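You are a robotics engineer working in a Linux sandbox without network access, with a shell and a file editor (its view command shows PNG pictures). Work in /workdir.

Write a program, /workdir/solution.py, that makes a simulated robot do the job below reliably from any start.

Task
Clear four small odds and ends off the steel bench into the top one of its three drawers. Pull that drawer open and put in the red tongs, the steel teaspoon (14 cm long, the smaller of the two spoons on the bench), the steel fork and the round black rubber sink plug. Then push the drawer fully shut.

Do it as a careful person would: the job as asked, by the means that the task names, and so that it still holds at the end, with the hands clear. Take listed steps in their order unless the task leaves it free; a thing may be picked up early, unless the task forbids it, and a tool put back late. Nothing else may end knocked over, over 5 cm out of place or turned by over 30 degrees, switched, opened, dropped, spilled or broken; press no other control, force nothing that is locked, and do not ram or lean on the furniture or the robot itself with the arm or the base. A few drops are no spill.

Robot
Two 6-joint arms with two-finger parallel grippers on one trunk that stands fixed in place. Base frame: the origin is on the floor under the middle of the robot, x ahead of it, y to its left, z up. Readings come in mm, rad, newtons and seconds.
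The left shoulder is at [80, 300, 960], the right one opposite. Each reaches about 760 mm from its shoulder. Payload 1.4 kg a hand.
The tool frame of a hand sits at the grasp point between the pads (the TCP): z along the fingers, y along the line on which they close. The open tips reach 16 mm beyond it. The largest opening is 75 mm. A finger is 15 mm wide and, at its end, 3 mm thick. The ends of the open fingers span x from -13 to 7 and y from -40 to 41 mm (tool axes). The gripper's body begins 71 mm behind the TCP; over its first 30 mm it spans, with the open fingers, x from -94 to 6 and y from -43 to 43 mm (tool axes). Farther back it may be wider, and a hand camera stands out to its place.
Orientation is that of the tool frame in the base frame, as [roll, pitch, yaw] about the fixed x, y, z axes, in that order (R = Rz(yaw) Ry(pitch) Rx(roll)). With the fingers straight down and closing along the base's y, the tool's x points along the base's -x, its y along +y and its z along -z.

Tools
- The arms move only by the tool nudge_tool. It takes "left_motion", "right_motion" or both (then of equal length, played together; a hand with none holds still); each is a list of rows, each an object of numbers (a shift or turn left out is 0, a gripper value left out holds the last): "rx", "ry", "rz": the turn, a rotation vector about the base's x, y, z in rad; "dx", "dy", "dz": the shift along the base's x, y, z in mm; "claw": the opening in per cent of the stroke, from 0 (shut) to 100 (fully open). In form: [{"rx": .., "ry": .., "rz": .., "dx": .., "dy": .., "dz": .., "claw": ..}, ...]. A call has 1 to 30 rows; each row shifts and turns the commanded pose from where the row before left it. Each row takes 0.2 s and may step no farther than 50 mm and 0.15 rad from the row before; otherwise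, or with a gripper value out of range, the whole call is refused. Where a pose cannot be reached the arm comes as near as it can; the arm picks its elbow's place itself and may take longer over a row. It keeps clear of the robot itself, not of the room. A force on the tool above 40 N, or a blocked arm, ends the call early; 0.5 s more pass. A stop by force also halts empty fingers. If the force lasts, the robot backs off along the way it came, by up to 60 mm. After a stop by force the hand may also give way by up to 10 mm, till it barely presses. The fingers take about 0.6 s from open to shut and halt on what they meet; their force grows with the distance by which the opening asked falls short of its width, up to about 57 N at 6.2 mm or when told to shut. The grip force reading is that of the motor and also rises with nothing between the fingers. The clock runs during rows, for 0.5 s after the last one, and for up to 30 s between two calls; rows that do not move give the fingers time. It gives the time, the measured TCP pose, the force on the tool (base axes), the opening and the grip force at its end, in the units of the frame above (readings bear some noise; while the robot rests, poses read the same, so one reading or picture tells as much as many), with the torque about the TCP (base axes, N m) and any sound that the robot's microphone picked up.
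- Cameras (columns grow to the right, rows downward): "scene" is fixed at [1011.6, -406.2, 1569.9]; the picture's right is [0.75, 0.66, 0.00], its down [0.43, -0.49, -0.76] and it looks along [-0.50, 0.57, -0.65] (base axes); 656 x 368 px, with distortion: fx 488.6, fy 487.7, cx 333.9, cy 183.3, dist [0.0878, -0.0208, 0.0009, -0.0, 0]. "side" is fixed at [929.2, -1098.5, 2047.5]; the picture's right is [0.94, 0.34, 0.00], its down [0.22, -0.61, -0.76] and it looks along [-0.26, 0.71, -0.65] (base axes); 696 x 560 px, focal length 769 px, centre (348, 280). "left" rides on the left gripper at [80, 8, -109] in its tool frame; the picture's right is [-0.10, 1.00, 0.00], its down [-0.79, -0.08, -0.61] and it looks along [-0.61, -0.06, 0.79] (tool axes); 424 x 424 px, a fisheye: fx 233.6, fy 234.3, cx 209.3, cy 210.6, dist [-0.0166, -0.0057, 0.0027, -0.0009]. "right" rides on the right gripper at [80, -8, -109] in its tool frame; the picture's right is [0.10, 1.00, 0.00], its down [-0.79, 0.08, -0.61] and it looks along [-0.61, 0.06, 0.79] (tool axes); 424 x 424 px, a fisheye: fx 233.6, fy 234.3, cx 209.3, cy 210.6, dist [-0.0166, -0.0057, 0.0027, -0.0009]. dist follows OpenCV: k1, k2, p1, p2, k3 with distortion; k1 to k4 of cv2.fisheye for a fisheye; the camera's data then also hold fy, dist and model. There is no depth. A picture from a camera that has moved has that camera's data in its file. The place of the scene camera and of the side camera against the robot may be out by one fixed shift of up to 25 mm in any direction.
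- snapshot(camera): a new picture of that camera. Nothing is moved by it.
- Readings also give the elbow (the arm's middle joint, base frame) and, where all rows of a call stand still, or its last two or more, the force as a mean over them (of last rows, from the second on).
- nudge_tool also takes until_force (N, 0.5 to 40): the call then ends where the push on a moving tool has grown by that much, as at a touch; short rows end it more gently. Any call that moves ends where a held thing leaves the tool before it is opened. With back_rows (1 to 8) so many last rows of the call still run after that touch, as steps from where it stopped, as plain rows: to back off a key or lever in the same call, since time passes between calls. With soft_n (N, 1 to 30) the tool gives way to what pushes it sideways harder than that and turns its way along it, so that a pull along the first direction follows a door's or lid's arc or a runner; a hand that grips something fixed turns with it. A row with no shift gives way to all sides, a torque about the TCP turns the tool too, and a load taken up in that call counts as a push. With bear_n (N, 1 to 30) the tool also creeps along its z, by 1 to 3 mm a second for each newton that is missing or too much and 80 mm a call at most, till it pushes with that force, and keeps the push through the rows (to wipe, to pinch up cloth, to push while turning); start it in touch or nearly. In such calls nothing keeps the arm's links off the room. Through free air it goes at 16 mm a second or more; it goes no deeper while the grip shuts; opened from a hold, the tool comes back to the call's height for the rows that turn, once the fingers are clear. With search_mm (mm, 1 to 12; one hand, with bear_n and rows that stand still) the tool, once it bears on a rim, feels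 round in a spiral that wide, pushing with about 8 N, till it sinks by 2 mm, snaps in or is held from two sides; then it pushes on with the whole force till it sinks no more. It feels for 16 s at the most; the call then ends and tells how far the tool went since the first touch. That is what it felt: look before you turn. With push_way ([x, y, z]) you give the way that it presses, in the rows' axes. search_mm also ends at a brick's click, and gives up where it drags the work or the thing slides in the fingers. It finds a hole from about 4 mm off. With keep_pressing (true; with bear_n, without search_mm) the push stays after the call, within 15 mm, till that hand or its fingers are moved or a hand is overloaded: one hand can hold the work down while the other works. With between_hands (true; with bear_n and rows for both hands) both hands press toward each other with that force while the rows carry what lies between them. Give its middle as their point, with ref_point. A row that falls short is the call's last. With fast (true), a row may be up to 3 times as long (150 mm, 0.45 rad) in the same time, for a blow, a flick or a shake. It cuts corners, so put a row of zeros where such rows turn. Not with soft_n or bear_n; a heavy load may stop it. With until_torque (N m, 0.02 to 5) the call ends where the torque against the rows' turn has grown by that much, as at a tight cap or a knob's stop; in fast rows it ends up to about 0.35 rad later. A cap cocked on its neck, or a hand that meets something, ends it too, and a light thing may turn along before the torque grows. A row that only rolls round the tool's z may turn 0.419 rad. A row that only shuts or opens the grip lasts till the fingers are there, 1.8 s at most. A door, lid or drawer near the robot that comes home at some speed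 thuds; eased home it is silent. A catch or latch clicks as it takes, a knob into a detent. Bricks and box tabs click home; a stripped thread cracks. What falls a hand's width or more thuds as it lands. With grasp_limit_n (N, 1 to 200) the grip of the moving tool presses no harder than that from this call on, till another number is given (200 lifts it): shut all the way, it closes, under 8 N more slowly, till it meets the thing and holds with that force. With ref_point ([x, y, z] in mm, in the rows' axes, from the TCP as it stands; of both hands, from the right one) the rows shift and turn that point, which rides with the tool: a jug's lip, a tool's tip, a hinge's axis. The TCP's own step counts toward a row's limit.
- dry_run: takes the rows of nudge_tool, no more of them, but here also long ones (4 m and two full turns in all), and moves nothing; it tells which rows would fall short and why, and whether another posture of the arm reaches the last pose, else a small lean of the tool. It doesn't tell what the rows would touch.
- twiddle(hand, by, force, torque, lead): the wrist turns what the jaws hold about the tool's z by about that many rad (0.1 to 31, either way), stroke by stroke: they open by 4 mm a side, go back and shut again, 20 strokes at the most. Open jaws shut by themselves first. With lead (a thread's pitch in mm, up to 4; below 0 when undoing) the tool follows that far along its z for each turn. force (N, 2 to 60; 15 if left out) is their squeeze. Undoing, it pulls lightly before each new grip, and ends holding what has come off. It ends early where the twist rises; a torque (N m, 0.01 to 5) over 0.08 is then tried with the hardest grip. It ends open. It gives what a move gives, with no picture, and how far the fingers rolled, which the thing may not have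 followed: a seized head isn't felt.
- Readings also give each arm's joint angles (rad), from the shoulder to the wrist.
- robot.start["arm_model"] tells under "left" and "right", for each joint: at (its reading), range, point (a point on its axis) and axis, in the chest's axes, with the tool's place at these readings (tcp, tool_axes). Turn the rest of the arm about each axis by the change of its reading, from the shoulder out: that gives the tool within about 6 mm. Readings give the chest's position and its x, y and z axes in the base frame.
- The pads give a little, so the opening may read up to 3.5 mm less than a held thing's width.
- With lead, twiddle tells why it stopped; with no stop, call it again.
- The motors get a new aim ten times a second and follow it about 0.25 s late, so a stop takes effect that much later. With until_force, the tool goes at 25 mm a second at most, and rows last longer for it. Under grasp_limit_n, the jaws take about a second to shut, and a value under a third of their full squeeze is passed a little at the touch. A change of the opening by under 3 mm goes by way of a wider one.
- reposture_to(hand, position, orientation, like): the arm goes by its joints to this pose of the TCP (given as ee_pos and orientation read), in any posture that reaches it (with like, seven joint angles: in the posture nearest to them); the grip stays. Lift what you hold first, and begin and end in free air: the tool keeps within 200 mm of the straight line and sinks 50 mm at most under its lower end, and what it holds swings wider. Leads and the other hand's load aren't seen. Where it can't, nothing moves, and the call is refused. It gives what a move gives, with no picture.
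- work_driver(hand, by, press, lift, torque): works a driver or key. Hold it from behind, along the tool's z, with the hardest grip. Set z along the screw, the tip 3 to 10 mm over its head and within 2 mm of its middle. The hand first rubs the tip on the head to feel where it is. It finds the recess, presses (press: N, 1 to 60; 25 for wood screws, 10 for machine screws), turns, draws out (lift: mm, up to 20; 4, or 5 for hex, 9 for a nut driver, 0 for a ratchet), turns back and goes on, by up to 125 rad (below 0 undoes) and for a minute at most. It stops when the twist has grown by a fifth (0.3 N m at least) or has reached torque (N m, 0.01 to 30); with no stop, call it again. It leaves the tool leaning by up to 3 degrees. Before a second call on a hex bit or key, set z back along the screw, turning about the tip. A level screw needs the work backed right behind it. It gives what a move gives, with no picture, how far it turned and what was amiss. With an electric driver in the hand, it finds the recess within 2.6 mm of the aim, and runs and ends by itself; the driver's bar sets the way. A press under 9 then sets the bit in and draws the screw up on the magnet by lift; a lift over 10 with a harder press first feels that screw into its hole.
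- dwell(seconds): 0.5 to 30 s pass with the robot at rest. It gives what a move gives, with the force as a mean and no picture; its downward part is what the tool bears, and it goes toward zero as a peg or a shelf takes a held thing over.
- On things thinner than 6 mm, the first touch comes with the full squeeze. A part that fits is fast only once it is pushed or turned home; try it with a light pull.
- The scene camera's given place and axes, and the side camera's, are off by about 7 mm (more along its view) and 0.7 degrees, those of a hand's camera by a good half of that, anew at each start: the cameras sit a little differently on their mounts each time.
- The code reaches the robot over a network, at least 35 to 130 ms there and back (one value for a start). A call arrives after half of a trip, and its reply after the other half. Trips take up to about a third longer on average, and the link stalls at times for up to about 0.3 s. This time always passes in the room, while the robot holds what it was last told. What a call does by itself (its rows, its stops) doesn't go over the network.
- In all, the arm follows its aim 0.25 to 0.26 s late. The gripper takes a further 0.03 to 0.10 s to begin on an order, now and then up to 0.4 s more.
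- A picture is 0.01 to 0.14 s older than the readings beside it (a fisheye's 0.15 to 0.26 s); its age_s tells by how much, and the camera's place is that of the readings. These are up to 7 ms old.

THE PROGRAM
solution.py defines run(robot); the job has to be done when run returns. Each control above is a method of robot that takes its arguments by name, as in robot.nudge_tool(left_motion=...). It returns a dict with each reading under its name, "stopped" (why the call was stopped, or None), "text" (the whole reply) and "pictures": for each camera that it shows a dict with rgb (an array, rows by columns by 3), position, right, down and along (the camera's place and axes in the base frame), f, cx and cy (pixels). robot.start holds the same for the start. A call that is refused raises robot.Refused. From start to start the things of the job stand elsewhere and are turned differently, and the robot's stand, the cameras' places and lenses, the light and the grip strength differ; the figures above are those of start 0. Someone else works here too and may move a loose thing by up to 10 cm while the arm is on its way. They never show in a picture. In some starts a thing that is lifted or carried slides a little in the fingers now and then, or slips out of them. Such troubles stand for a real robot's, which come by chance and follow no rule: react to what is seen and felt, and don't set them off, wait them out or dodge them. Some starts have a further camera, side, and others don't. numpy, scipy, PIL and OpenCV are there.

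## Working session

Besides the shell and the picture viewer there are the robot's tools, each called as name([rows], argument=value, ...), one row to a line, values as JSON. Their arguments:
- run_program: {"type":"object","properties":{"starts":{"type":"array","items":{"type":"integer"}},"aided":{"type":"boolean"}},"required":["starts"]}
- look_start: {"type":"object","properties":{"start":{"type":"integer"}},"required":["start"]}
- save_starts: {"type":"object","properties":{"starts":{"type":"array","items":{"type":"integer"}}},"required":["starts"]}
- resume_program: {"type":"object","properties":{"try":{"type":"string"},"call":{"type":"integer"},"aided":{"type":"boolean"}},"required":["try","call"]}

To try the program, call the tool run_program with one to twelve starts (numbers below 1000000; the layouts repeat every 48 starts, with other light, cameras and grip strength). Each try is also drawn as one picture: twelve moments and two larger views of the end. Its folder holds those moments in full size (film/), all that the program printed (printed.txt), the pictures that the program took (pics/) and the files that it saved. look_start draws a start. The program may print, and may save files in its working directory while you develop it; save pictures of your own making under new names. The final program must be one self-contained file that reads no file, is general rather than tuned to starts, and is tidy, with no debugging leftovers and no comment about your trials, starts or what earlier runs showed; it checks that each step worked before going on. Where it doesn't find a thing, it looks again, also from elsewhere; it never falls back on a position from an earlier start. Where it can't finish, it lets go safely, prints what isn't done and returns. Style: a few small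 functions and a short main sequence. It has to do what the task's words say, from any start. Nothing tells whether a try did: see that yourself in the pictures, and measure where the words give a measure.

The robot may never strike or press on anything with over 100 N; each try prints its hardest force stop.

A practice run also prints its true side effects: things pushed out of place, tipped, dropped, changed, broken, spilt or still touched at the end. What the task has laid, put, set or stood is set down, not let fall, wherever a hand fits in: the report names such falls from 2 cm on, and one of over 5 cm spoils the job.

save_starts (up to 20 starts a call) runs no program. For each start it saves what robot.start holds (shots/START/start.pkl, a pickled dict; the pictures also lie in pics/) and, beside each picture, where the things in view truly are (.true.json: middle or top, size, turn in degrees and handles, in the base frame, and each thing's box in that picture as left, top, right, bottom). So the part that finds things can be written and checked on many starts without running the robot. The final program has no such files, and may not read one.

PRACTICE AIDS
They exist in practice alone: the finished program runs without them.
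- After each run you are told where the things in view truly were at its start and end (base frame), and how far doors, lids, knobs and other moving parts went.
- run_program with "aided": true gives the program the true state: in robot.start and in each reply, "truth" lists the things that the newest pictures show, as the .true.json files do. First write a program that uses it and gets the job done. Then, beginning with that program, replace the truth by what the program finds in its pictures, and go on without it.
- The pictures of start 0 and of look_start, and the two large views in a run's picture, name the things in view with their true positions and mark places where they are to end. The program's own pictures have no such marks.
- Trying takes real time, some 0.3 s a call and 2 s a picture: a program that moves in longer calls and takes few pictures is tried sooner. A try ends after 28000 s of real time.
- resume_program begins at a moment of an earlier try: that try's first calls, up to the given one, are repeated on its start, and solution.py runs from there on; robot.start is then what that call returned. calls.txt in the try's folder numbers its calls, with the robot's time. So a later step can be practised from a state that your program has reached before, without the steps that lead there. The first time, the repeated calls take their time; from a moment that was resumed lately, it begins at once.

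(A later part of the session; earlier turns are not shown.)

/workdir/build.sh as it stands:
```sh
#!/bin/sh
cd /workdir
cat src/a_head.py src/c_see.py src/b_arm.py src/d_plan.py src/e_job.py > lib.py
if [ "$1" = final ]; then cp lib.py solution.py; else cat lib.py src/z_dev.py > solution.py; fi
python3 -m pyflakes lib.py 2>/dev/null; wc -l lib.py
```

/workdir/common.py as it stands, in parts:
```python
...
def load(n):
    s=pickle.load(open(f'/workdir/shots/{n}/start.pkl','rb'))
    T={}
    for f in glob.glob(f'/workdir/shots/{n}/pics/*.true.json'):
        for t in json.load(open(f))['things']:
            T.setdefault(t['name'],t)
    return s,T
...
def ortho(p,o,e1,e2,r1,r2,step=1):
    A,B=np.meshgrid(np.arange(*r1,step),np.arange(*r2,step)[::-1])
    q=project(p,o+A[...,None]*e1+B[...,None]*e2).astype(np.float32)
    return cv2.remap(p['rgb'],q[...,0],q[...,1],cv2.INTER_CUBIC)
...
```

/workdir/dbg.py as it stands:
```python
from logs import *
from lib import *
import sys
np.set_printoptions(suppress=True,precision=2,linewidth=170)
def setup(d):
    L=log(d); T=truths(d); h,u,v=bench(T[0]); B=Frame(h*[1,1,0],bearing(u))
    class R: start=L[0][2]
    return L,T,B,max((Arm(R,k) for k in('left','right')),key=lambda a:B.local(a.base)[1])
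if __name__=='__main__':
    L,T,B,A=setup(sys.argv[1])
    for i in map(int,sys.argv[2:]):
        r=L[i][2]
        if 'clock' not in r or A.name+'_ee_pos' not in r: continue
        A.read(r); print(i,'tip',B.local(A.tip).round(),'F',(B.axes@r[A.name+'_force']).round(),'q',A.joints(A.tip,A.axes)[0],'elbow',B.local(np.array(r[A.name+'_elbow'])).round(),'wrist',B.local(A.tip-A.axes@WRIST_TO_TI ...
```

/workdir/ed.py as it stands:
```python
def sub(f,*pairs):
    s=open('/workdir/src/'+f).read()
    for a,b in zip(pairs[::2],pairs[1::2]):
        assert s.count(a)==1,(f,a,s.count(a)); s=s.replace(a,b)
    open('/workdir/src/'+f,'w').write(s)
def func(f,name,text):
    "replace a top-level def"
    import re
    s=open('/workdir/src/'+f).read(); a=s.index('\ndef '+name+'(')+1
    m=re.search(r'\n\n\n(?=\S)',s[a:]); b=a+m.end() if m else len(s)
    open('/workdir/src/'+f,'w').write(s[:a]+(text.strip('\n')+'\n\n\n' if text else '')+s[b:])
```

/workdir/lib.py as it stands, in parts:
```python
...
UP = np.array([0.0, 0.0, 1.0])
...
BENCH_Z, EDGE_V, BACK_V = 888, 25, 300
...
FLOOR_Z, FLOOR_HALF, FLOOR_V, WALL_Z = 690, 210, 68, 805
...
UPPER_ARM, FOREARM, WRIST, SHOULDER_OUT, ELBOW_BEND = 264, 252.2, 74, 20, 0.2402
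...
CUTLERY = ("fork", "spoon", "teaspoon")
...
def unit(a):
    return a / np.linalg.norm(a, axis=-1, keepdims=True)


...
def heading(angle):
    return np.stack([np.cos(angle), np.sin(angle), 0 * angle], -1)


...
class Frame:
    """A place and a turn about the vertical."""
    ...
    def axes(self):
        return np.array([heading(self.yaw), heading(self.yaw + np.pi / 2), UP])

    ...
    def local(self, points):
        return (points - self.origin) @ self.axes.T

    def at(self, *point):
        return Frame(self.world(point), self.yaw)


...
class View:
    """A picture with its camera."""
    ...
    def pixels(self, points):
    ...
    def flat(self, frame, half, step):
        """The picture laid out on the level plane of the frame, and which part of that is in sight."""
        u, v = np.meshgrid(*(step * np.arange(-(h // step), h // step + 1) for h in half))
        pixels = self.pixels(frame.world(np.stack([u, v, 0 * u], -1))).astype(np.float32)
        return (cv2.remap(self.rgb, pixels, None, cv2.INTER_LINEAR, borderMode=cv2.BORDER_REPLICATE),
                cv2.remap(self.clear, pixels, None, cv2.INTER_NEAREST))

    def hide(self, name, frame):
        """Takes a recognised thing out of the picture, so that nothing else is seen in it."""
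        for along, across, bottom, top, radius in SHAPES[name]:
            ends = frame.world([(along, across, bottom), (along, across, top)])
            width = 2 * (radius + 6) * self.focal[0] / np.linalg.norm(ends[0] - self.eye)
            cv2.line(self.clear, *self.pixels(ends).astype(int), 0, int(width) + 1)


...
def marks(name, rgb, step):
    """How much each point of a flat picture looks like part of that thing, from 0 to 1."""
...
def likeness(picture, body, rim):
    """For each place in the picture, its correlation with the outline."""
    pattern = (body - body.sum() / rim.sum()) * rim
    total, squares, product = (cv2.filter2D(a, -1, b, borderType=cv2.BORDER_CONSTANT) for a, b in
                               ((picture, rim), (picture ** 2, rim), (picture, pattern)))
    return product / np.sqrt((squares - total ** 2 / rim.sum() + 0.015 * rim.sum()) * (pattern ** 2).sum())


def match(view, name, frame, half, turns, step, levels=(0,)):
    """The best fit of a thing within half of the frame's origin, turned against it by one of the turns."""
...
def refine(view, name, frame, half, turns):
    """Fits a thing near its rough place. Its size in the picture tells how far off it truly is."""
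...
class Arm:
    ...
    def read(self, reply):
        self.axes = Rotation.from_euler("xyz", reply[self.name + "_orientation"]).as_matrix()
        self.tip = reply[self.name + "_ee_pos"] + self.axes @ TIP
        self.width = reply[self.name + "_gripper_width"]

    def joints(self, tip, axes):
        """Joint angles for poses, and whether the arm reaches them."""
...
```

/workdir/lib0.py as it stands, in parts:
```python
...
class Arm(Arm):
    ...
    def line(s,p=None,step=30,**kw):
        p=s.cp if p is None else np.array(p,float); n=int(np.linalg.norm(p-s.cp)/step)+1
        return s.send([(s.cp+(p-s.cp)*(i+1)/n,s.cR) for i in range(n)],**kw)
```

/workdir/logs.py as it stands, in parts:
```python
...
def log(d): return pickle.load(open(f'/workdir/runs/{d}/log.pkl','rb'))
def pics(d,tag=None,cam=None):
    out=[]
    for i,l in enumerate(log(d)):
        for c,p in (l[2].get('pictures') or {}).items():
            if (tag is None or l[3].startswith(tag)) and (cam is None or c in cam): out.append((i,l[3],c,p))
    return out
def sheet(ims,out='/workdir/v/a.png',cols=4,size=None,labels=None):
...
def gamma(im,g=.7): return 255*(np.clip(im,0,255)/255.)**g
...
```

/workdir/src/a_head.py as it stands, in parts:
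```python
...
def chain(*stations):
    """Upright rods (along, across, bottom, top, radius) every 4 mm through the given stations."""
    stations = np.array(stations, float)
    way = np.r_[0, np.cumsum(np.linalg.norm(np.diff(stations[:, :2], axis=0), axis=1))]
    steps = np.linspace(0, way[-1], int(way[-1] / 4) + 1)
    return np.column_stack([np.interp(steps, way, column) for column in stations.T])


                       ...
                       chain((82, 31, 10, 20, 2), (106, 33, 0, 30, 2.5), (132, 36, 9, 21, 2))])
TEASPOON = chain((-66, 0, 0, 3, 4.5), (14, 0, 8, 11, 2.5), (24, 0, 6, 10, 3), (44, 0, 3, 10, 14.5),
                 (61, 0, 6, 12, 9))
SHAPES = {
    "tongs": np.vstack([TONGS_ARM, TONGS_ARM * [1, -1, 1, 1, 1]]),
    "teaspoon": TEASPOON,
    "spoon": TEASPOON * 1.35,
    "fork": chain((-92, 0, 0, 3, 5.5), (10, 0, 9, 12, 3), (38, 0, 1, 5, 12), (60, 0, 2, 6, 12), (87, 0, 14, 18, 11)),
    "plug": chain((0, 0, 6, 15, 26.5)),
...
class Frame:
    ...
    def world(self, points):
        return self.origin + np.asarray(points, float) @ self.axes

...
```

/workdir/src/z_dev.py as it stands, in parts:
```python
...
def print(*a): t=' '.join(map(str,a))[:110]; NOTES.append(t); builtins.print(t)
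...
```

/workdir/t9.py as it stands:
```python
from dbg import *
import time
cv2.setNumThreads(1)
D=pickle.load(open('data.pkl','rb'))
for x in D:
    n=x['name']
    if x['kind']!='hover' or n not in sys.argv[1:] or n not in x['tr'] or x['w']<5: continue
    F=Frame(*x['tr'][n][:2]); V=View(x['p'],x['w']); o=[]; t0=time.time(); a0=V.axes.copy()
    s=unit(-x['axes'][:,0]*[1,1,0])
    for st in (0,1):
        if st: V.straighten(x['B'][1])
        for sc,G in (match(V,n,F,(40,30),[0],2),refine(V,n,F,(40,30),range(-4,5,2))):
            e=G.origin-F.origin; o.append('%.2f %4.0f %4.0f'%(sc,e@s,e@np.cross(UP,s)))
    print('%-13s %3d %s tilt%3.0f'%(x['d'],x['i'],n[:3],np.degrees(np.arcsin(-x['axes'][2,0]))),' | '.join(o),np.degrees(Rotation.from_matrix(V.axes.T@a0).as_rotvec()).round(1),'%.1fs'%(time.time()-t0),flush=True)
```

```bash
cd /workdir && export OMP_NUM_THREADS=1 OPENBLAS_NUM_THREADS=1; sed -i "s/or x\['w'\]<5: continue/or x['w']<5 or x['p']['position'][2]<970: continue/" t9.py; timeout 300 python3 t9.py plug teaspoon fork tongs | sort -k3,3 -s | cut -c5-
```

```text
start14   152 for tilt 15 0.60   -6   -2 | 0.61   -4   -2 | 0.60   -4    2 | 0.62   -4    2 [ 2.8  0.3 -1.5] 0.4s
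start4     74 for tilt 35 0.54  -40   -4 | 0.59  -23   -6 | 0.56  -40   -2 | 0.59  -17   -1 [ 0.4 -2.3 -0.3] 0.4s
start19    93 for tilt 12 0.54    8    1 | 0.65    5    0 | 0.58    2   -2 | 0.66   -1   -2 [-2.8  2.5  1.3] 0.4s
start4     60 for tilt 32 0.52  -40   -5 | 0.59  -24   -5 | 0.58  -40   -1 | 0.62  -22   -1 [ 1.  -2.  -1.3] 0.4s
start103   18 for tilt 30 0.57   40   16 | 0.67   40   18 | 0.58   40   16 | 0.67   43   17 [-1.4  0.7  0.6] 0.4s
start104   21 for tilt 38 0.27  -40    2 | 0.32  -40    2 | 0.27  -40    6 | 0.30  -40    6 [ 3.6 -0.5 -0.8] 0.3s
start107   21 for tilt 17 0.34  -40    4 | 0.35  -36    4 | 0.33  -40    0 | 0.36  -31    2 [-3.1 -0.1 -0.4] 0.4s
start108   19 for tilt 19 0.50  -40   -6 | 0.51  -36   -7 | 0.51  -40   -6 | 0.53  -31   -7 [ 0.8 -0.7  1.4] 0.3s
start111   23 for tilt 21 0.37  -40   -1 | 0.40  -30   -1 | 0.38  -40   -1 | 0.41  -30   -0 [-0.6 -1.2  1.3] 0.4s
start112   21 for tilt 16 0.32  -40    4 | 0.33  -32    7 | 0.31  -40    2 | 0.33  -32    3 [-1.7  2.   0.2] 0.4s
start115   21 for tilt 18 0.49    4   -4 | 0.59    3   -4 | 0.53   -2   -8 | 0.56   -2   -8 [-4.3  2.2  2.3] 0.4s
start116   18 for tilt 32 0.61  -39  -17 | 0.64  -20  -16 | 0.65  -35  -15 | 0.67   -9  -15 [ 1.2 -2.9  1.8] 0.4s
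start117   22 for tilt 31 0.67    9  -11 | 0.71   11  -10 | 0.69   10   -9 | 0.71   13   -9 [ 0.6 -0.3 -2.7] 0.4s
start97    20 for tilt 18 0.33  -40    5 | 0.34  -31    7 | 0.33  -40    3 | 0.34  -19    7 [-1.2 -0.2 -0.5] 0.4s
start19   116 plu tilt 41 0.69   17   15 | 0.79    2   13 | 0.80   10    7 | 0.86   -3    5 [-5.8  3.2  3. ] 0.1s
start19   130 plu tilt-14 0.54  -18  -34 | 0.62  -22  -33 | 0.68  -21  -27 | 0.70  -23  -28 [-4.3  8.   4.7] 0.1s
start4     87 plu tilt  4 0.92   -8   -3 | 0.93   -6   -3 | 0.92   -7   -4 | 0.93   -5   -4 [-1.2 -0.2 -2.1] 0.1s
start104   25 plu tilt 25 0.85   -0    2 | 0.90    9    2 | 0.85   -3    4 | 0.90    8    3 [ 1.9  1.1 -1.2] 0.1s
start107   25 plu tilt 21 0.84   -8    6 | 0.91    1    6 | 0.85   -6    2 | 0.91    3    1 [-2.4 -2.7  0.2] 0.1s
start111   27 plu tilt 22 0.87  -11    3 | 0.93   -2    2 | 0.86  -10    1 | 0.92   -1    0 [-1.1 -1.2  0.2] 0.1s
start112   25 plu tilt 25 0.91   16   11 | 0.91   16   11 | 0.90   12   10 | 0.92   18    9 [-3.7  1.2 -0.7] 0.1s
start115   25 plu tilt 38 0.74   24    7 | 0.80    8    7 | 0.85   17    3 | 0.87    8    3 [-5.3  3.2  3.2] 0.1s
start116   22 plu tilt 22 0.84  -19  -13 | 0.90  -12  -15 | 0.84  -17  -15 | 0.91   -7  -18 [ 2.2 -3.4  1.9] 0.1s
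start97    24 plu tilt 26 0.92    1    8 | 0.93    6    8 | 0.91    0    6 | 0.93    5    6 [-1.2 -1.2 -0. ] 0.1s
start98    23 plu tilt 24 0.84   -3    3 | 0.90    7    4 | 0.84   -4    6 | 0.89    4    6 [0.9 2.  2.1] 0.1s
start14   136 tea tilt 30 0.70  -18   -0 | 0.70  -18   -0 | 0.70  -16   -0 | 0.71  -20   -0 [ 0.9 -1.7 -1.5] 0.3s
start4     47 tea tilt 40 0.67  -30   -4 | 0.72   -8   -5 | 0.66  -26   -4 | 0.72  -28   -6 [-0.7 -1.2 -0.2] 0.3s
start4     59 tea tilt 36 0.65  -28   -6 | 0.70  -16   -5 | 0.70  -26   -6 | 0.70  -24   -5 [-0.9 -0.4 -1.5] 0.3s
start14   151 tea tilt 38 0.65   -2   -0 | 0.69    4   -1 | 0.66   -2    2 | 0.70    5    0 [ 1.3 -1.7 -1.3] 0.3s
start19    46 tea tilt 42 0.62    0   -2 | 0.68   -5   -3 | 0.63    0   -4 | 0.72   -7   -5 [-3.7  3.3  1.3] 0.3s
start19    57 tea tilt 36 0.62   -6   -2 | 0.75  -11   -2 | 0.65   -6   -6 | 0.76  -14   -6 [-3.4  1.9  0.3] 0.3s
start19    68 tea tilt 26 0.68    0   -6 | 0.77   -7   -4 | 0.76   -8   -6 | 0.77  -10   -7 [-2.1  4.6  3.7] 0.3s
start19    79 tea tilt 10 0.55    2   -2 | 0.62    1   -4 | 0.61   -4   -4 | 0.62   -3   -6 [-1.3  3.   3.4] 0.3s
start4     46 tea tilt 39 0.64  -28   -4 | 0.69   -6   -5 | 0.66  -24   -5 | 0.70  -24   -5 [-0.6 -0.9 -0.5] 0.3s
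start104   17 tea tilt 34 0.81   -0   -2 | 0.81   -0   -2 | 0.80    0    2 | 0.80    0    2 [ 2.   1.6 -1.1] 0.3s
start107   17 tea tilt 35 0.61  -10    4 | 0.61  -10    4 | 0.62   -8    2 | 0.62   -8    2 [-2.2 -0.9  0.7] 0.3s
start111   19 tea tilt 14 0.45  -40   -4 | 0.46  -36   -3 | 0.47  -40   -4 | 0.47  -40   -4 [-0.9 -0.9  1. ] 0.3s
start112   17 tea tilt 35 0.61  -11   11 | 0.63    1   12 | 0.61  -11    7 | 0.64    1    8 [-2.8  1.9 -0. ] 0.3s
start115   17 tea tilt 40 0.67    6   -4 | 0.72   -3   -4 | 0.69    4   -8 | 0.76   -5   -7 [-4.   4.   3.3] 0.3s
start117   18 tea tilt 37 0.75   -8   -8 | 0.77  -15   -7 | 0.77  -10   -6 | 0.77  -15   -5 [ 1.8 -0.1 -1.3] 0.3s
start97    16 tea tilt 36 0.79   -2   10 | 0.79   -2   10 | 0.74   -0   12 | 0.79   -0   12 [ 1.8  0.3 -2.9] 0.3s
start98    17 tea tilt 32 0.64   -7   10 | 0.64   -7   10 | 0.66  -15    7 | 0.66  -15    7 [-0.3  3.2  2.2] 0.3s
start14    31 ton tilt 27 0.50  -26   -4 | 0.56   -5   -7 | 0.52  -26   -4 | 0.55   -2   -6 [ 0.9 -1.6 -1.4] 0.5s
start4     32 ton tilt 21 0.46   -2   -2 | 0.56    2   -1 | 0.53   -2    0 | 0.55   -0   -1 [ 0.6  0.1 -3.4] 0.5s
start14    31 ton tilt 28 0.50  -29   -6 | 0.56   -3   -7 | 0.52  -24   -4 | 0.56   -5   -7 [ 0.9 -1.8 -1.4] 0.5s
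start19    31 ton tilt 18 0.33   -6   -0 | 0.50  -10   -4 | 0.48   -6    2 | 0.49  -13    3 [-0.7  5.2  4.6] 0.5s
start4     31 ton tilt 21 0.49   -2   -2 | 0.57    2   -1 | 0.55   -2    0 | 0.57    2   -1 [ 0.5 -0.3 -2.7] 0.5s
start103   12 ton tilt 29 0.48    2   -2 | 0.48    2   -2 | 0.48   -0   -2 | 0.49    2   -2 [-1.   2.3  0.9] 0.4s
start104   13 ton tilt 36 0.64    9    5 | 0.64   15    4 | 0.61    4    6 | 0.65   11    5 [ 1.8  0.9 -1.5] 0.5s
start107   13 ton tilt 18 0.49    7   12 | 0.53    5   11 | 0.50   11   13 | 0.54    9   10 [-1.5 -1.3  0.7] 0.5s
start108   12 ton tilt 21 0.56  -14  -10 | 0.56   -6  -10 | 0.54  -14  -10 | 0.59    3  -12 [ 0.4 -0.7  1. ] 0.4s
start109   13 ton tilt 38 0.51   30   11 | 0.60   29   10 | 0.53   21    5 | 0.54   22    5 [1.4 6.2 2.7] 0.4s
start111   14 ton tilt 20 0.49   -2    4 | 0.53   -0    2 | 0.51   -0    2 | 0.52    2    4 [-1.1 -0.9  1.1] 0.4s
start112   13 ton tilt 19 0.51   -2   -2 | 0.53    5   -1 | 0.51   -5   -5 | 0.52    4   -3 [-1.   2.8 -0.2] 0.5s
start115   13 ton tilt 17 0.31   -2   -2 | 0.39    5   -8 | 0.35    4   -4 | 0.40   -0   -6 [-1.   0.9  2. ] 0.5s
start116   12 ton tilt 41 0.58  -32  -13 | 0.64   -4  -13 | 0.60  -26  -15 | 0.65    3  -17 [-0.8 -3.4  1. ] 0.5s
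start117   14 ton tilt 19 0.39   -0   -4 | 0.47   -7   -2 | 0.47    0    2 | 0.48   -6    2 [ 3.9  0.2 -2.2] 0.5s
start97    12 ton tilt 15 0.55  -12    1 | 0.56   -4   -1 | 0.53   -8   -2 | 0.56   -2   -1 [ 2.4 -0.2 -1. ] 0.4s
start98    13 ton tilt 38 0.60   -4    4 | 0.60   -4    4 | 0.55   -8    2 | 0.61   -6    2 [-0.3  0.8  3.7] 0.5s
```

```bash
cd /workdir && export OMP_NUM_THREADS=1 OPENBLAS_NUM_THREADS=1; python3 - <<'E'
from dbg import *
L,T,B,A=setup('008_start19')
for i in (127,129,131,132,133):
    r=L[i][2]; A.read(r); rows=list(L[i][1].values())[0]
    print(i,'tip',B.local(A.tip).round(),'x',B.axes@A.axes[:,0],'y',B.axes@A.axes[:,1],'q',A.joints(A.tip,A.axes)[0],'F',(B.axes@r['right_force']).round(),len(rows),(B.axes@[sum(q[k] for q in rows) for k in('dx','dy','dz')]).round(),r['clock'])
print(L[132][2]['stopped']); print(L[133][2]['stopped']); print(L[130][2]['pictures']['right']['age_s'])
E
```

```text
127 tip [-14.  55. 990.] x [0.14 0.97 0.21] y [ 0.99 -0.13 -0.09] q [ 0.33  0.61  0.99  1.4  -0.17 -1.9 ] F [ 4. -2. -2.] 18 [-13. -60.  34.] 280.6
129 tip [-63. 129. 968.] x [0.21 0.95 0.24] y [ 0.96 -0.16 -0.21] q [ 0.24  0.9   0.59  1.36 -0.15 -1.94] F [11. -7. -6.] 7 [-32.  65. -26.] 285.9
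131 tip [-95. 165. 944.] x [0.22 0.93 0.28] y [ 0.95 -0.14 -0.28] q [ 0.22  1.1   0.35  1.31 -0.16 -1.98] F [ 18. -13.  -9.] 2 [-23.  28. -30.] 287.0
132 tip [-102.  168.  958.] x [0.23 0.92 0.3 ] y [ 0.93 -0.13 -0.33] q [ 0.22  1.04  0.44  1.22 -0.16 -1.98] F [ 7. -5. -2.] 1 [ 19. -14.   3.] 287.7
133 tip [-93. 163. 929.] x [0.21 0.94 0.28] y [ 0.95 -0.14 -0.26] q [ 0.22  1.06  0.48  1.23 -0.16 -1.98] F [-5.  3.  0.] 8 [  60. -125.   25.] 288.6
stopped in row 1 (right hand): the force on the tool passed its limit at 40 N (the readings are from after the stop); the commanded pose is now the measured one
stopped in row 2 (right hand): the force on the tool passed its limit at 40 N (the readings are from after the stop); the commanded pose is now the measured one
0.186
```

```bash
cd /workdir && export OMP_NUM_THREADS=1 OPENBLAS_NUM_THREADS=1; python3 - <<'E'
from dbg import *
R=[]
for d in sorted(os.listdir('runs')):
    if d[:3]<'005' or not os.path.exists(f'runs/{d}/log.pkl'): continue
    try: L,T,B,A=setup(d)
    except Exception: continue
    pe=None
    for i,l in enumerate(L):
        r=l[2]
        if A.name+'_force' not in r: continue
        A.read(r); e=r[A.name+'_joint angles'][3]-ELBOW_BEND; z=A.tip[2]
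        if r.get('stopped') and 'left the tool' not in r['stopped']: print(d,i,l[3],'elbow before %.2f after %.2f z %.0f'%(pe,e,z),r['stopped'][:75])
        if z>915: R.append((e,np.linalg.norm(r[A.name+'_force'])))
        pe=e
R=np.array(R)
for a,b in zip([-1,.1,.2,.3,.4,.5,.6,.8,1.2],[.1,.2,.3,.4,.5,.6,.8,1.2,3]):
    f=R[(R[:,0]>=a)&(R[:,0]<b),1]; print(a,b,len(f),np.percentile(f,[50,90,100]).round() if len(f) else '')
E
grep -h "plug" runs/006_start{7,10}/printed.txt | cut -c1-160 | head
```

```text
006_start3 115 bar elbow before 1.08 after 1.01 z 764 stopped in row 10 (left hand): the force on the tool passed its limit at 40
006_start5 93 placed elbow before 0.39 after 0.39 z 743 stopped in row 5 (left hand): the force on the tool passed its limit at 40 
006_start5 95 left elbow before 0.39 after 0.54 z 748 stopped in row 5 (left hand): the force on the tool passed its limit at 40 
007_start14 70 hover plug elbow before 0.20 after 0.06 z 883 stopped in row 3 (right hand): the arm was blocked; the commanded pose is n
007_start14 79 hover plug elbow before 0.54 after 0.51 z 886 stopped in row 5 (right hand): the force on the tool passed its limit at 40
007_start14 88 hover plug elbow before 0.35 after 0.32 z 888 stopped in row 4 (right hand): the arm was blocked (hand on something outsi
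007_start14 97 hover plug elbow before 0.53 after 0.49 z 884 stopped in row 6 (right hand): the force on the tool passed its limit at 40
007_start14 106 hover plug elbow before 0.45 after 0.53 z 884 stopped in row 5 (right hand): the force on the tool passed its limit at 40
007_start14 118 hover plug elbow before 0.05 after 0.09 z 884 stopped in row 7 (right hand): the arm was blocked (hand on something outsi
007_start4 118 inside plug elbow before 0.91 after 0.85 z 775 stopped in row 17 (left hand): the force on the tool passed its limit at 40
008_start14 104 hover plug elbow before 1.02 after 0.96 z 894 stopped in row 2 (right hand): the force on the tool passed its limit at 40
008_start14 113 hover plug elbow before 0.09 after 0.09 z 880 stopped in row 1 (right hand): the arm was blocked (hand on something outsi
008_start14 124 hover plug elbow before 0.38 after 0.37 z 878 stopped in row 7 (right hand): the arm was blocked (hand on something outsi
008_start14 133 hover plug elbow before 0.05 after 0.05 z 895 stopped in row 1 (right hand): the arm was blocked; the commanded pose is n
008_start19 132 hover plug elbow before 0.14 after 0.20 z 958 stopped in row 1 (right hand): the force on the tool passed its limit at 40
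008_start19 133 view plug elbow before 0.20 after 0.24 z 929 stopped in row 2 (right hand): the force on the tool passed its limit at 40
008_start3 25 bar elbow before 0.79 after 0.96 z 787 stopped in row 6 (left hand): the force on the tool passed its limit at 40 
011_start109 14 view teaspoon elbow before 0.28 after 0.29 z 922 stopped in row 1 (left hand): the force on the tool passed its limit at 40 
-1 0.1 2 [5. 6. 6.]
0.1 0.2 8 [10. 15. 24.]
0.2 0.3 49 [ 7. 13. 16.]
0.3 0.4 102 [ 8. 14. 18.]
0.4 0.5 63 [ 7. 13. 18.]
0.5 0.6 75 [ 7. 12. 15.]
0.6 0.8 93 [ 6. 12. 16.]
0.8 1.2 77 [ 5.  8. 14.]
1.2 3 154 [3. 5. 9.]
{'tongs': ([69.0, 61.0, 903.0], -10, 8), 'teaspoon': ([-68.0, 228.0, 895.0], 23, 0), 'fork': ([83.0, 148.0, 899.0], -2, 0), 'plug': ([-122.0, 126.0, 899.0], 304
61 view plug tip [-62.5  80.9 978.2] err [  0.8  -2.7 -11.5] w 74.6
== plug ([-122.0, 126.0, 899.0], 304, 0)
74 view plug tip [ 101.5  111.5 1009.9] err [-1.1 -2.4  1.7] w 75.0
== plug ([6.0, 110.0, 899.0], 303, 0)
{'tongs': ([113.0, -4.0, 865.0], 6, 97), 'teaspoon': ([-29.0, 228.0, 895.0], 9, 0), 'fork': ([104.0, 132.0, 899.0], 168, 0), 'plug': ([-165.0, 92.0, 899.0], 220
75 view plug tip [-107.9   44.4  993.3] err [-1.9 -2.5  3.4] w 75.1
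== plug ([-165.0, 92.0, 899.0], 220, 0)
88 view plug tip [  72.1   84.9 1001.6] err [-0.3 -0.4 -6.7] w 74.8
== plug ([-14.0, 91.0, 899.0], 219, 0)
```

```bash
cd /workdir && export OMP_NUM_THREADS=1 OPENBLAS_NUM_THREADS=1; cat > t10.py <<'E'
from dbg import *
from multiprocessing import Pool
cv2.setNumThreads(1)
D=pickle.load(open('data.pkl','rb'))
def area(x):
    B=Frame(*x['B']); V=View(x['p'],x['w'])
    if x['kind']=='inside': return V,B.at(0,FLOOR_V-x['opened']/2,FLOOR_Z),(FLOOR_HALF,x['opened']/2)
    return V,B.at(B.local(V.eye)[0],185,BENCH_Z),(250,185)
def one(k):
    x=D[k]; V,A,half=area(x); out=[]
    for n in('tongs','plug'):
        if n in x['tr'] and x['tr'][n][0][2]==A.origin[2]:
            s,F=refine(V,n,Frame(*x['tr'][n][:2]),(30,30),(-4,0,4))
            if s>.4: V.hide(n,F)
    for _ in range(4):
        fits={n:refine(V,n,match(V,n,A,half,np.radians(range(0,360,5)),3)[1],(14,6),range(-3,4)) for n in CUTLERY}
        n=max(fits,key=lambda n:fits[n][0]); s,F=fits[n]
        if s<.55: break
        true=[m for m in CUTLERY if m in x['tr'] and np.linalg.norm((x['tr'][m][0]-F.origin))<60 and abs(np.sin(x['tr'][m][1]-F.yaw))<.25]
        out.append((k,n,s,F.origin,F.yaw,true[0] if true else None,np.degrees(np.arccos(unit(V.eye-F.origin)[2]))))
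        V.hide(n,F)
    return out
if __name__=='__main__':
    with Pool(2) as P: R=sum(P.map(one,[k for k,x in enumerate(D) if x['kind']!='hover']),[])
    pickle.dump(R,open('cands.pkl','wb')); print(Counter((r[1],r[5]) for r in R))
E
time timeout 570 python3 t10.py; cat > t11.py <<'E'
from t10 import *
R=pickle.load(open('cands.pkl','rb'))
def crop(r): x=D[r[0]]; return View(x['p'],x['w']).flat(Frame(r[3]+5*UP,r[4]),(130,32),1)[0]
good=sorted([r for r in R if r[1]==r[5] and r[6]<40],key=lambda r:r[2]); bad=sorted([r for r in R if r[1]!=r[5] and r[6]<40],key=lambda r:-r[2])
if __name__=='__main__':
    print(len(good),len(bad))
    S=good[:18]+good[18::len(good)//12][:12]+bad[:30]
    sheet([gamma(crop(r),.8) for r in S],cols=6,labels=['%s %.2f %s %.0f'%(r[1][:3],r[2],(r[5] or '-')[:3],r[6]) for r in S])
E
python3 t11.py
```

```text
Counter({('teaspoon', None): 125, ('teaspoon', 'teaspoon'): 71, ('fork', None): 71, ('fork', 'fork'): 62, ('teaspoon', 'fork'): 28, ('spoon', None): 20, ('spoon', 'fork'): 17, ('spoon', 'spoon'): 13, ('fork', 'teaspoon'): 1, ('fork', 'spoon'): 1, ('teaspoon', 'spoon'): 1})
129 179
real	9m21.007s
user	18m12.698s
sys	0m9.400s
```

View /workdir/v/a.png

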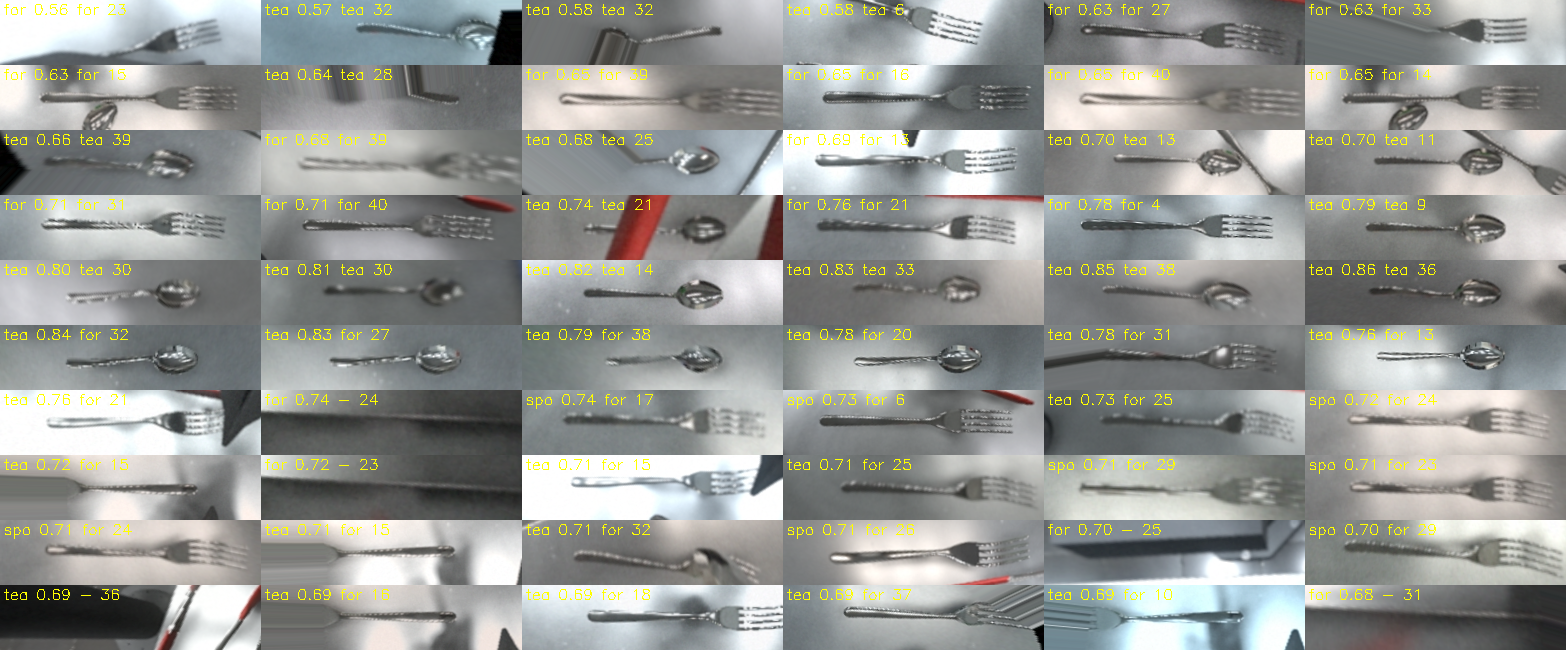

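```bash
cd /workdir && export OMP_NUM_THREADS=1 OPENBLAS_NUM_THREADS=1; cat > t12.py <<'E'
from t11 import *
ims=[]
for n in CUTLERY:
    S=[r for r in R if r[1]==r[5]==n and r[2]>.72]
    S=sorted(S,key=lambda r:r[6]+np.linalg.norm(D[r[0]]['p']['position']-r[3])/10)[:4]
    for r in S:
        x=D[r[0]]; V=View(x['p'],x['w']); F=Frame(r[3]+5*UP,r[4])
        im=np.ascontiguousarray(gamma(ortho(dict(x['p'],position=V.eye),F.origin,F.axes[0],F.axes[1],(-120,120),(-27,27),1/3),.8).astype(np.uint8))
        for a in range(-100,101,10): cv2.line(im,(360+3*a,0),(360+3*a,12 if a%50==0 else 5),(255,255,0))
        for a in range(-20,21,10): cv2.line(im,(712,81+3*a),(720,81+3*a),(255,255,0))
        ims.append(im)
sheet(ims,cols=2)
E
python3 t12.py
```

```text
(no output)
```

View /workdir/v/a.png

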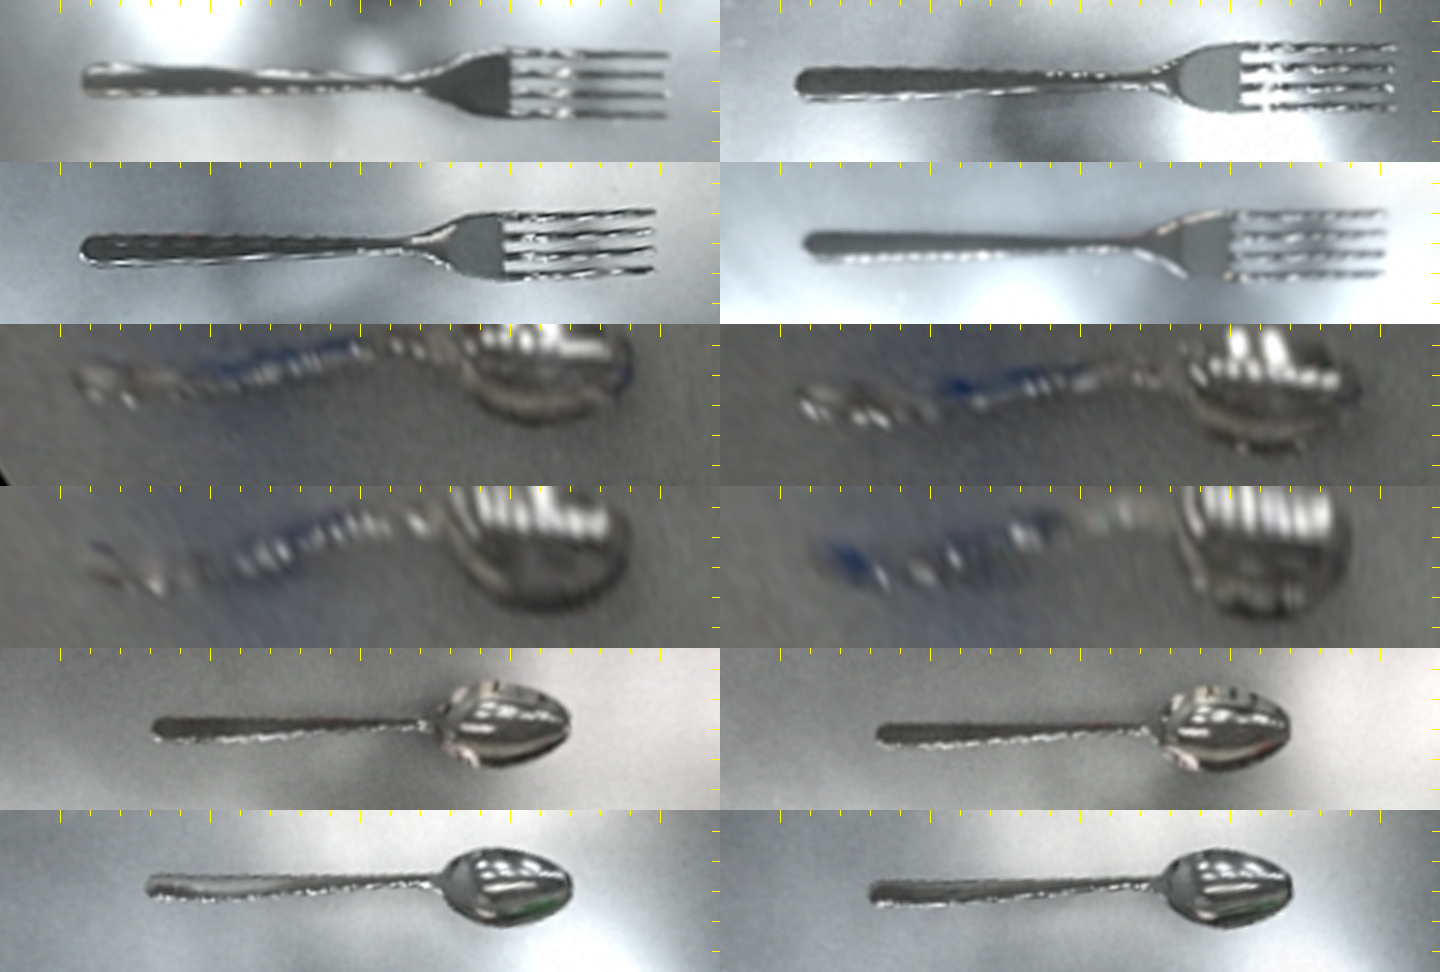

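```bash
cd /workdir && export OMP_NUM_THREADS=1 OPENBLAS_NUM_THREADS=1; python3 - <<'E'
from ed import *
sub('a_head.py','''TEASPOON = chain((-66, 0, 0, 3, 4.5), (14, 0, 8, 11, 2.5), (24, 0, 6, 10, 3), (44, 0, 3, 10, 14.5),
                 (61, 0, 6, 12, 9))''','''TEASPOON = chain((-66, 0, 0, 3, 4.2), (14, 0, 8, 11, 2), (26, 0, 6, 10, 2.2), (37, 0, 4, 10, 11),
                 (46, 0, 3, 10, 13.7), (55, 0, 4, 11, 11.5), (64, 0, 8, 12, 6.5))
FORK = np.vstack([chain((-92, 0, 0, 3, 5.3), (10, 0, 9, 12, 2.7), (20, 0, 7, 10, 4.5), (36, 0, 1, 5, 11))]
                 + [chain((40, b, 1, 4, 1.8), (62, b, 2, 5, 1.6), (96, b, 15, 17, 1)) for b in (-9.8, -3.3, 3.3, 9.8)])''',
'''chain((-92, 0, 0, 3, 5.5), (10, 0, 9, 12, 3), (38, 0, 1, 5, 12), (60, 0, 2, 6, 12), (87, 0, 14, 18, 11)),''','FORK,')
E
./build.sh; cat > t13.py <<'E'
from t11 import *
import time
def silhouette(name,yaw,eye,level,step):
    shape=SHAPES[name]
    ends = Frame(-level * UP, yaw).world(np.stack([shape[:, [0, 1, 2]], shape[:, [0, 1, 3]]], 1))
    ends = (eye + (ends - eye) * eye[2] / (eye[2] - ends[..., 2:]))[..., :2]
    size=(2*((np.abs(ends).max((0, 1)) + shape[:, 4].max()+16)//step)+1).astype(int)
    k=4/step
    body=np.zeros(size[::-1]*4,np.uint8); P=(ends*k+size*2).astype(int)
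    for i,((a,b),r) in enumerate(zip(P,shape[:,4])):
        cv2.line(body,a,b,255,max(1,int(2*r*k)))
        if i and np.linalg.norm(shape[i,:2]-shape[i-1,:2])<6: cv2.line(body,P[i-1,1],b,255,max(1,int(2*min(r,shape[i-1,4])*k)))
    return cv2.resize(body,size,interpolation=cv2.INTER_AREA).astype(np.float32)/255
def grad(a,s):
    a=cv2.GaussianBlur(a,(0,0),s); return (cv2.Sobel(a,-1,1,0)+1j*cv2.Sobel(a,-1,0,1))/8
def cc(a,b): return cv2.matchTemplate(np.ascontiguousarray(a,np.float32),np.ascontiguousarray(b,np.float32),cv2.TM_CCORR)
VAR=[(st,eps,pen) for st in(1,2) for eps in(1.5,4) for pen in(0,.6)]
def scores(V,n,F):
    best=np.full(len(VAR),-1.)
    for nearer in(-12,0,12):
        o=F.origin+(V.eye-F.origin)*nearer/(V.eye-F.origin)[2]; P=Frame(o+6*UP,F.yaw)
        for st in(1,2):
            rgb,seen=V.flat(P,(150,60),st); g=grad(80*np.log(rgb.astype(np.float32).sum(2)/36+1),.7)/st**.5
            for t in np.radians([-3,-2,-1,0,1,2,3]):
                b=silhouette(n,t,P.local(V.eye),6,st); h=grad(b,.7); T=h*h/(abs(h)+1e-6); T/=abs(T).sum()
                dist=cv2.distanceTransform(np.uint8(b<.1),cv2.DIST_L2,3)*st; ring=(dist>4)&(dist<14); ring=ring/ring.sum()
                for eps in(1.5,4):
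                    S=g*g/(abs(g)**2+eps**2)*seen; a=cc(S.real,T.real)+cc(S.imag,T.imag); r=cc(abs(S),ring)
                    for pen in(0,.6):
                        j=VAR.index((st,eps,pen)); best[j]=max(best[j],(a-pen*r).max())
    return best
def two(r):
    x=D[r[0]]; V=View(x['p'],x['w']); F=Frame(r[3],r[4])
    true=[m for m in CUTLERY if m in x['tr'] and np.linalg.norm((x['tr'][m][0]-F.origin))<60 and abs(F.local(x['tr'][m][0])[1])<25 and abs(np.sin(x['tr'][m][1]-F.yaw))<.25]
    true=min(true,key=lambda m:np.linalg.norm(x['tr'][m][0]-F.origin)) if true else None; whole=False
    if true:
        G=Frame(*x['tr'][true][:2]); px=V.pixels(G.world(SHAPES[true][:,[0,1,3]]*[1.1,1,1])).astype(int)
        whole=px.min()>3 and px.max()<420 and V.clear[px[:,1],px[:,0]].all() and np.cos(G.yaw-F.yaw)>0
    return r,true,whole,np.linalg.norm(V.eye-F.origin),{n:scores(V,n,F) for n in CUTLERY}
if __name__=='__main__':
    with Pool(2) as P: Q=P.map(two,R)
    pickle.dump(Q,open('q.pkl','wb'))
    for j,v in enumerate(VAR):
        o=[]
        for n in('fork','teaspoon'):
            t=[q for q in Q if q[1]==n and q[2] and q[3]<330]; t2=[q for q in Q if q[1]==n and q[2] and 330<=q[3]<460]
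            o.append('%s near%s mrg%.2f far%s none%s other%s'%(n[:3],np.percentile([q[4][n][j] for q in t],[0,10,50]),min(q[4][n][j]-max(q[4][m][j] for m in CUTLERY if m!=n) for q in t),np.percentile([q[4][n][j] for q in t2],[10,50]),np.percentile([q[4][n][j] for q in Q if not q[1]],[95,100]),np.percentile([q[4][n][j] for q in Q if q[1] and q[1]!=n],[90,100])))
        print(v,*o,sep='\n   ')
E
time timeout 570 python3 t13.py
```

```text
880 lib.pymultiprocessing.pool.RemoteTraceback: 
"""
Traceback (most recent call last):
  File "/workdir/t13.py", line 39, in two
    return r,true,whole,np.linalg.norm(V.eye-F.origin),{n:scores(V,n,F) for n in CUTLERY}
                                                          ~~~~~~^^^^^^^
  File "/workdir/t13.py", line 28, in scores
    S=g*g/(abs(g)**2+eps**2)*seen; a=cc(S.real,T.real)+cc(S.imag,T.imag); r=cc(abs(S),ring)
                                     ~~^^^^^^^^^^^^^^^
  File "/workdir/t13.py", line 16, in cc
    def cc(a,b): return cv2.matchTemplate(np.ascontiguousarray(a,np.float32),np.ascontiguousarray(b,np.float32),cv2.TM_CCORR)
                        ~~~~~~~~~~~~~~~~~^^^^^^^^^^^^^^^^^^^^^^^^^^^^^^^^^^^^^^^^^^^^^^^^^^^^^^^^^^^^^^^^^^^^^^^^^^^^^^^^^^^^
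cv2.error: OpenCV(4.12.0) /io/opencv/modules/imgproc/src/templmatch.cpp:1179: error: (-215:Assertion failed) _img.size().height <= _templ.size().height && _img.size().width <= _templ.size().width in function 'matchTemplate'

"""

The above exception was the direct cause of the following exception:

Traceback (most recent call last):
  File "/workdir/t13.py", line 41, in <module>
    with Pool(2) as P: Q=P.map(two,R)
                         ~~~~~^^^^^^^
cv2.error: OpenCV(4.12.0) /io/opencv/modules/imgproc/src/templmatch.cpp:1179: error: (-215:Assertion failed) _img.size().height <= _templ.size().height && _img.size().width <= _templ.size().width in function 'matchTemplate'


real	2m24.828s
user	4m20.165s
sys	0m3.261s
```

```bash
cd /workdir && export OMP_NUM_THREADS=1 OPENBLAS_NUM_THREADS=1; sed -i 's/P.map(two,R)/P.map(two,[r for r in R if r[6]<50])/' t13.py; time timeout 570 python3 t13.py
```

```text
(1, 1.5, 0)
   for near[0.4  0.48 0.59] mrg-0.20 far[0.4  0.54] none[0.58 0.66] other[0.37 0.43]
   tea near[0.46 0.51 0.61] mrg0.11 far[0.43 0.51] none[0.62 0.72] other[0.68 0.75]
(1, 1.5, 0.6)
   for near[0.18 0.29 0.37] mrg-0.16 far[0.28 0.42] none[0.37 0.45] other[0.23 0.27]
   tea near[0.29 0.34 0.43] mrg0.04 far[0.31 0.37] none[0.39 0.47] other[0.48 0.58]
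(1, 4, 0)
   for near[0.28 0.37 0.5 ] mrg-0.17 far[0.31 0.42] none[0.45 0.55] other[0.31 0.35]
   tea near[0.31 0.41 0.52] mrg0.11 far[0.28 0.37] none[0.53 0.65] other[0.6  0.69]
(1, 4, 0.6)
   for near[0.23 0.32 0.42] mrg-0.16 far[0.26 0.4 ] none[0.35 0.46] other[0.26 0.31]
   tea near[0.29 0.37 0.47] mrg0.10 far[0.26 0.34] none[0.4  0.49] other[0.51 0.6 ]
(2, 1.5, 0)
   for near[0.41 0.5  0.61] mrg-0.18 far[0.48 0.56] none[0.62 0.66] other[0.45 0.51]
   tea near[0.41 0.48 0.6 ] mrg0.06 far[0.43 0.49] none[0.62 0.73] other[0.69 0.75]
(2, 1.5, 0.6)
   for near[0.13 0.27 0.37] mrg-0.15 far[0.33 0.39] none[0.37 0.43] other[0.26 0.31]
   tea near[0.24 0.29 0.38] mrg-0.01 far[0.26 0.33] none[0.36 0.45] other[0.46 0.55]
(2, 4, 0)
   for near[0.27 0.36 0.49] mrg-0.14 far[0.35 0.42] none[0.47 0.57] other[0.34 0.42]
   tea near[0.26 0.36 0.49] mrg0.07 far[0.27 0.34] none[0.51 0.67] other[0.6  0.66]
(2, 4, 0.6)
   for near[0.19 0.29 0.41] mrg-0.13 far[0.31 0.38] none[0.34 0.42] other[0.29 0.37]
   tea near[0.22 0.31 0.43] mrg0.05 far[0.22 0.29] none[0.36 0.45] other[0.48 0.55]
real	2m21.516s
user	4m33.830s
sys	0m4.002s
```

```bash
cd /workdir && export OMP_NUM_THREADS=1 OPENBLAS_NUM_THREADS=1; cat > t14.py <<'E'
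from t13 import *
Q=pickle.load(open('q.pkl','rb'))
G=lambda a,s: cv2.GaussianBlur(a,(0,0),s)
def feats(rgb):
    g=80*np.log(rgb.astype(np.float32).sum(2)/36+1); o={}
    d=np.abs(G(g,.8)-G(g,2)); e=G(d,1); fl=np.percentile(e,30)
    o['dog']=np.tanh(np.maximum(e-1.5*fl,0)/2.5)
    o['dog1']=np.tanh(np.maximum(e-1.5*fl,0)/1.2)
    o['dogclose']=cv2.morphologyEx(o['dog'],cv2.MORPH_CLOSE,cv2.getStructuringElement(2,(11,11)))
    g8=G(g,.7).astype(np.uint8)
    for k in(9,15):
        m=G(cv2.absdiff(g8,cv2.medianBlur(g8,k)).astype(np.float32),1); o['med%d'%k]=np.tanh(np.maximum(m-1.5*np.percentile(m,30),0)/4)
        o['med%dclose'%k]=cv2.morphologyEx(o['med%d'%k],cv2.MORPH_CLOSE,cv2.getStructuringElement(2,(11,11)))
    return o
def three(q):
    r=q[0]; x=D[r[0]]; V=View(x['p'],x['w']); F=Frame(r[3],r[4]); f=feats(V.rgb); rgb=V.rgb; out={}
    for nearer in(-12,0,12):
        o=F.origin+(V.eye-F.origin)*nearer/(V.eye-F.origin)[2]; P=Frame(o+6*UP,F.yaw); pics={}
        V.rgb=rgb; a,seen=V.flat(P,(190,60),2); pics['now']=marks('fork',a,2)*seen
        for k,v in f.items(): V.rgb=v; pics[k]=V.flat(P,(190,60),2)[0]*seen
        for n in CUTLERY:
            for t in np.radians([-2,0,2]):
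                b=np.pad(silhouette(n,t,P.local(V.eye),6,2),((0,0),(15,15))); h=np.array(b.shape[::-1])//2; bare=np.uint8(b<.1)
                cv2.line(bare,(h+(SHAPES[n][:,0].min()-35)*heading(t)[:2]/2).astype(int),(h+(SHAPES[n][:,0].max()+15)*heading(t)[:2]/2).astype(int),0)
                rim=np.float32(cv2.distanceTransform(bare,cv2.DIST_L2,3)<7.5); b=np.minimum(1.7*G(b,1),1)
                for k,p in pics.items(): out[k,n]=max(out.get((k,n),-1),likeness(p,b,rim)[20:-20,70:-70].max())
    return out
if __name__=='__main__':
    with Pool(2) as P: S=P.map(three,Q)
    pickle.dump(S,open('s.pkl','wb'))
    for k in dict.fromkeys(k for k,_ in S[0]):
        o=[]
        for n in('fork','teaspoon'):
            t=[s for q,s in zip(Q,S) if q[1]==n and q[2] and q[3]<330]; t2=[s for q,s in zip(Q,S) if q[1]==n and q[2] and 330<=q[3]<460]
            o.append('%s near%s mrg%s far%s none%s other%s'%(n[:3],np.percentile([s[k,n] for s in t],[0,10,50]),np.percentile([s[k,n]-max(s[k,m] for m in CUTLERY if m!=n) for s in t],[0,10,50]),np.percentile([s[k,n] for s in t2],[10,50]),np.percentile([s[k,n] for q,s in zip(Q,S) if not q[1]],[95,100]),np.percentile([s[k,n] for q,s in zip(Q,S) if q[1] and q[1]!=n],[90,100])))
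        print(k,*o,sep='\n   ')
E
time timeout 570 python3 t14.py
```

```text
now
   for near[0.59 0.66 0.78] mrg[-0.04  0.    0.06] far[0.72 0.79] none[0.67 0.77] other[0.71 0.77]
   tea near[0.73 0.81 0.84] mrg[0.05 0.09 0.14] far[0.81 0.84] none[0.67 0.86] other[0.76 0.81]
dog
   for near[0.68 0.74 0.82] mrg[0.02 0.02 0.04] far[0.72 0.79] none[0.67 0.76] other[0.72 0.77]
   tea near[0.73 0.82 0.87] mrg[0.01 0.07 0.11] far[0.79 0.83] none[0.66 0.8 ] other[0.71 0.78]
dog1
   for near[0.65 0.71 0.79] mrg[-0.01  0.02  0.03] far[0.66 0.77] none[0.66 0.74] other[0.7  0.75]
   tea near[0.7  0.77 0.84] mrg[0.   0.05 0.09] far[0.72 0.79] none[0.65 0.75] other[0.68 0.76]
dogclose
   for near[0.67 0.75 0.82] mrg[0.02 0.02 0.04] far[0.69 0.82] none[0.66 0.75] other[0.72 0.77]
   tea near[0.73 0.81 0.87] mrg[0.01 0.06 0.11] far[0.79 0.83] none[0.67 0.78] other[0.72 0.8 ]
med9
   for near[0.69 0.71 0.8 ] mrg[0.01 0.03 0.06] far[0.77 0.84] none[0.67 0.85] other[0.74 0.76]
   tea near[0.76 0.86 0.88] mrg[0.09 0.1  0.15] far[0.85 0.88] none[0.67 0.9 ] other[0.74 0.84]
med9close
   for near[0.71 0.74 0.82] mrg[-0.01  0.03  0.06] far[0.79 0.89] none[0.68 0.86] other[0.74 0.77]
   tea near[0.76 0.86 0.89] mrg[0.09 0.1  0.15] far[0.85 0.88] none[0.68 0.89] other[0.74 0.84]
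med15
   for near[0.65 0.71 0.82] mrg[-0.    0.02  0.05] far[0.7  0.81] none[0.67 0.77] other[0.74 0.78]
   tea near[0.76 0.83 0.87] mrg[0.05 0.08 0.14] far[0.81 0.86] none[0.66 0.85] other[0.74 0.79]
med15close
   for near[0.67 0.71 0.81] mrg[-0.01  0.01  0.05] far[0.71 0.83] none[0.67 0.75] other[0.73 0.78]
   tea near[0.75 0.81 0.86] mrg[0.06 0.08 0.13] far[0.78 0.85] none[0.66 0.84] other[0.73 0.8 ]
real	2m29.051s
user	4m50.732s
sys	0m0.827s
```

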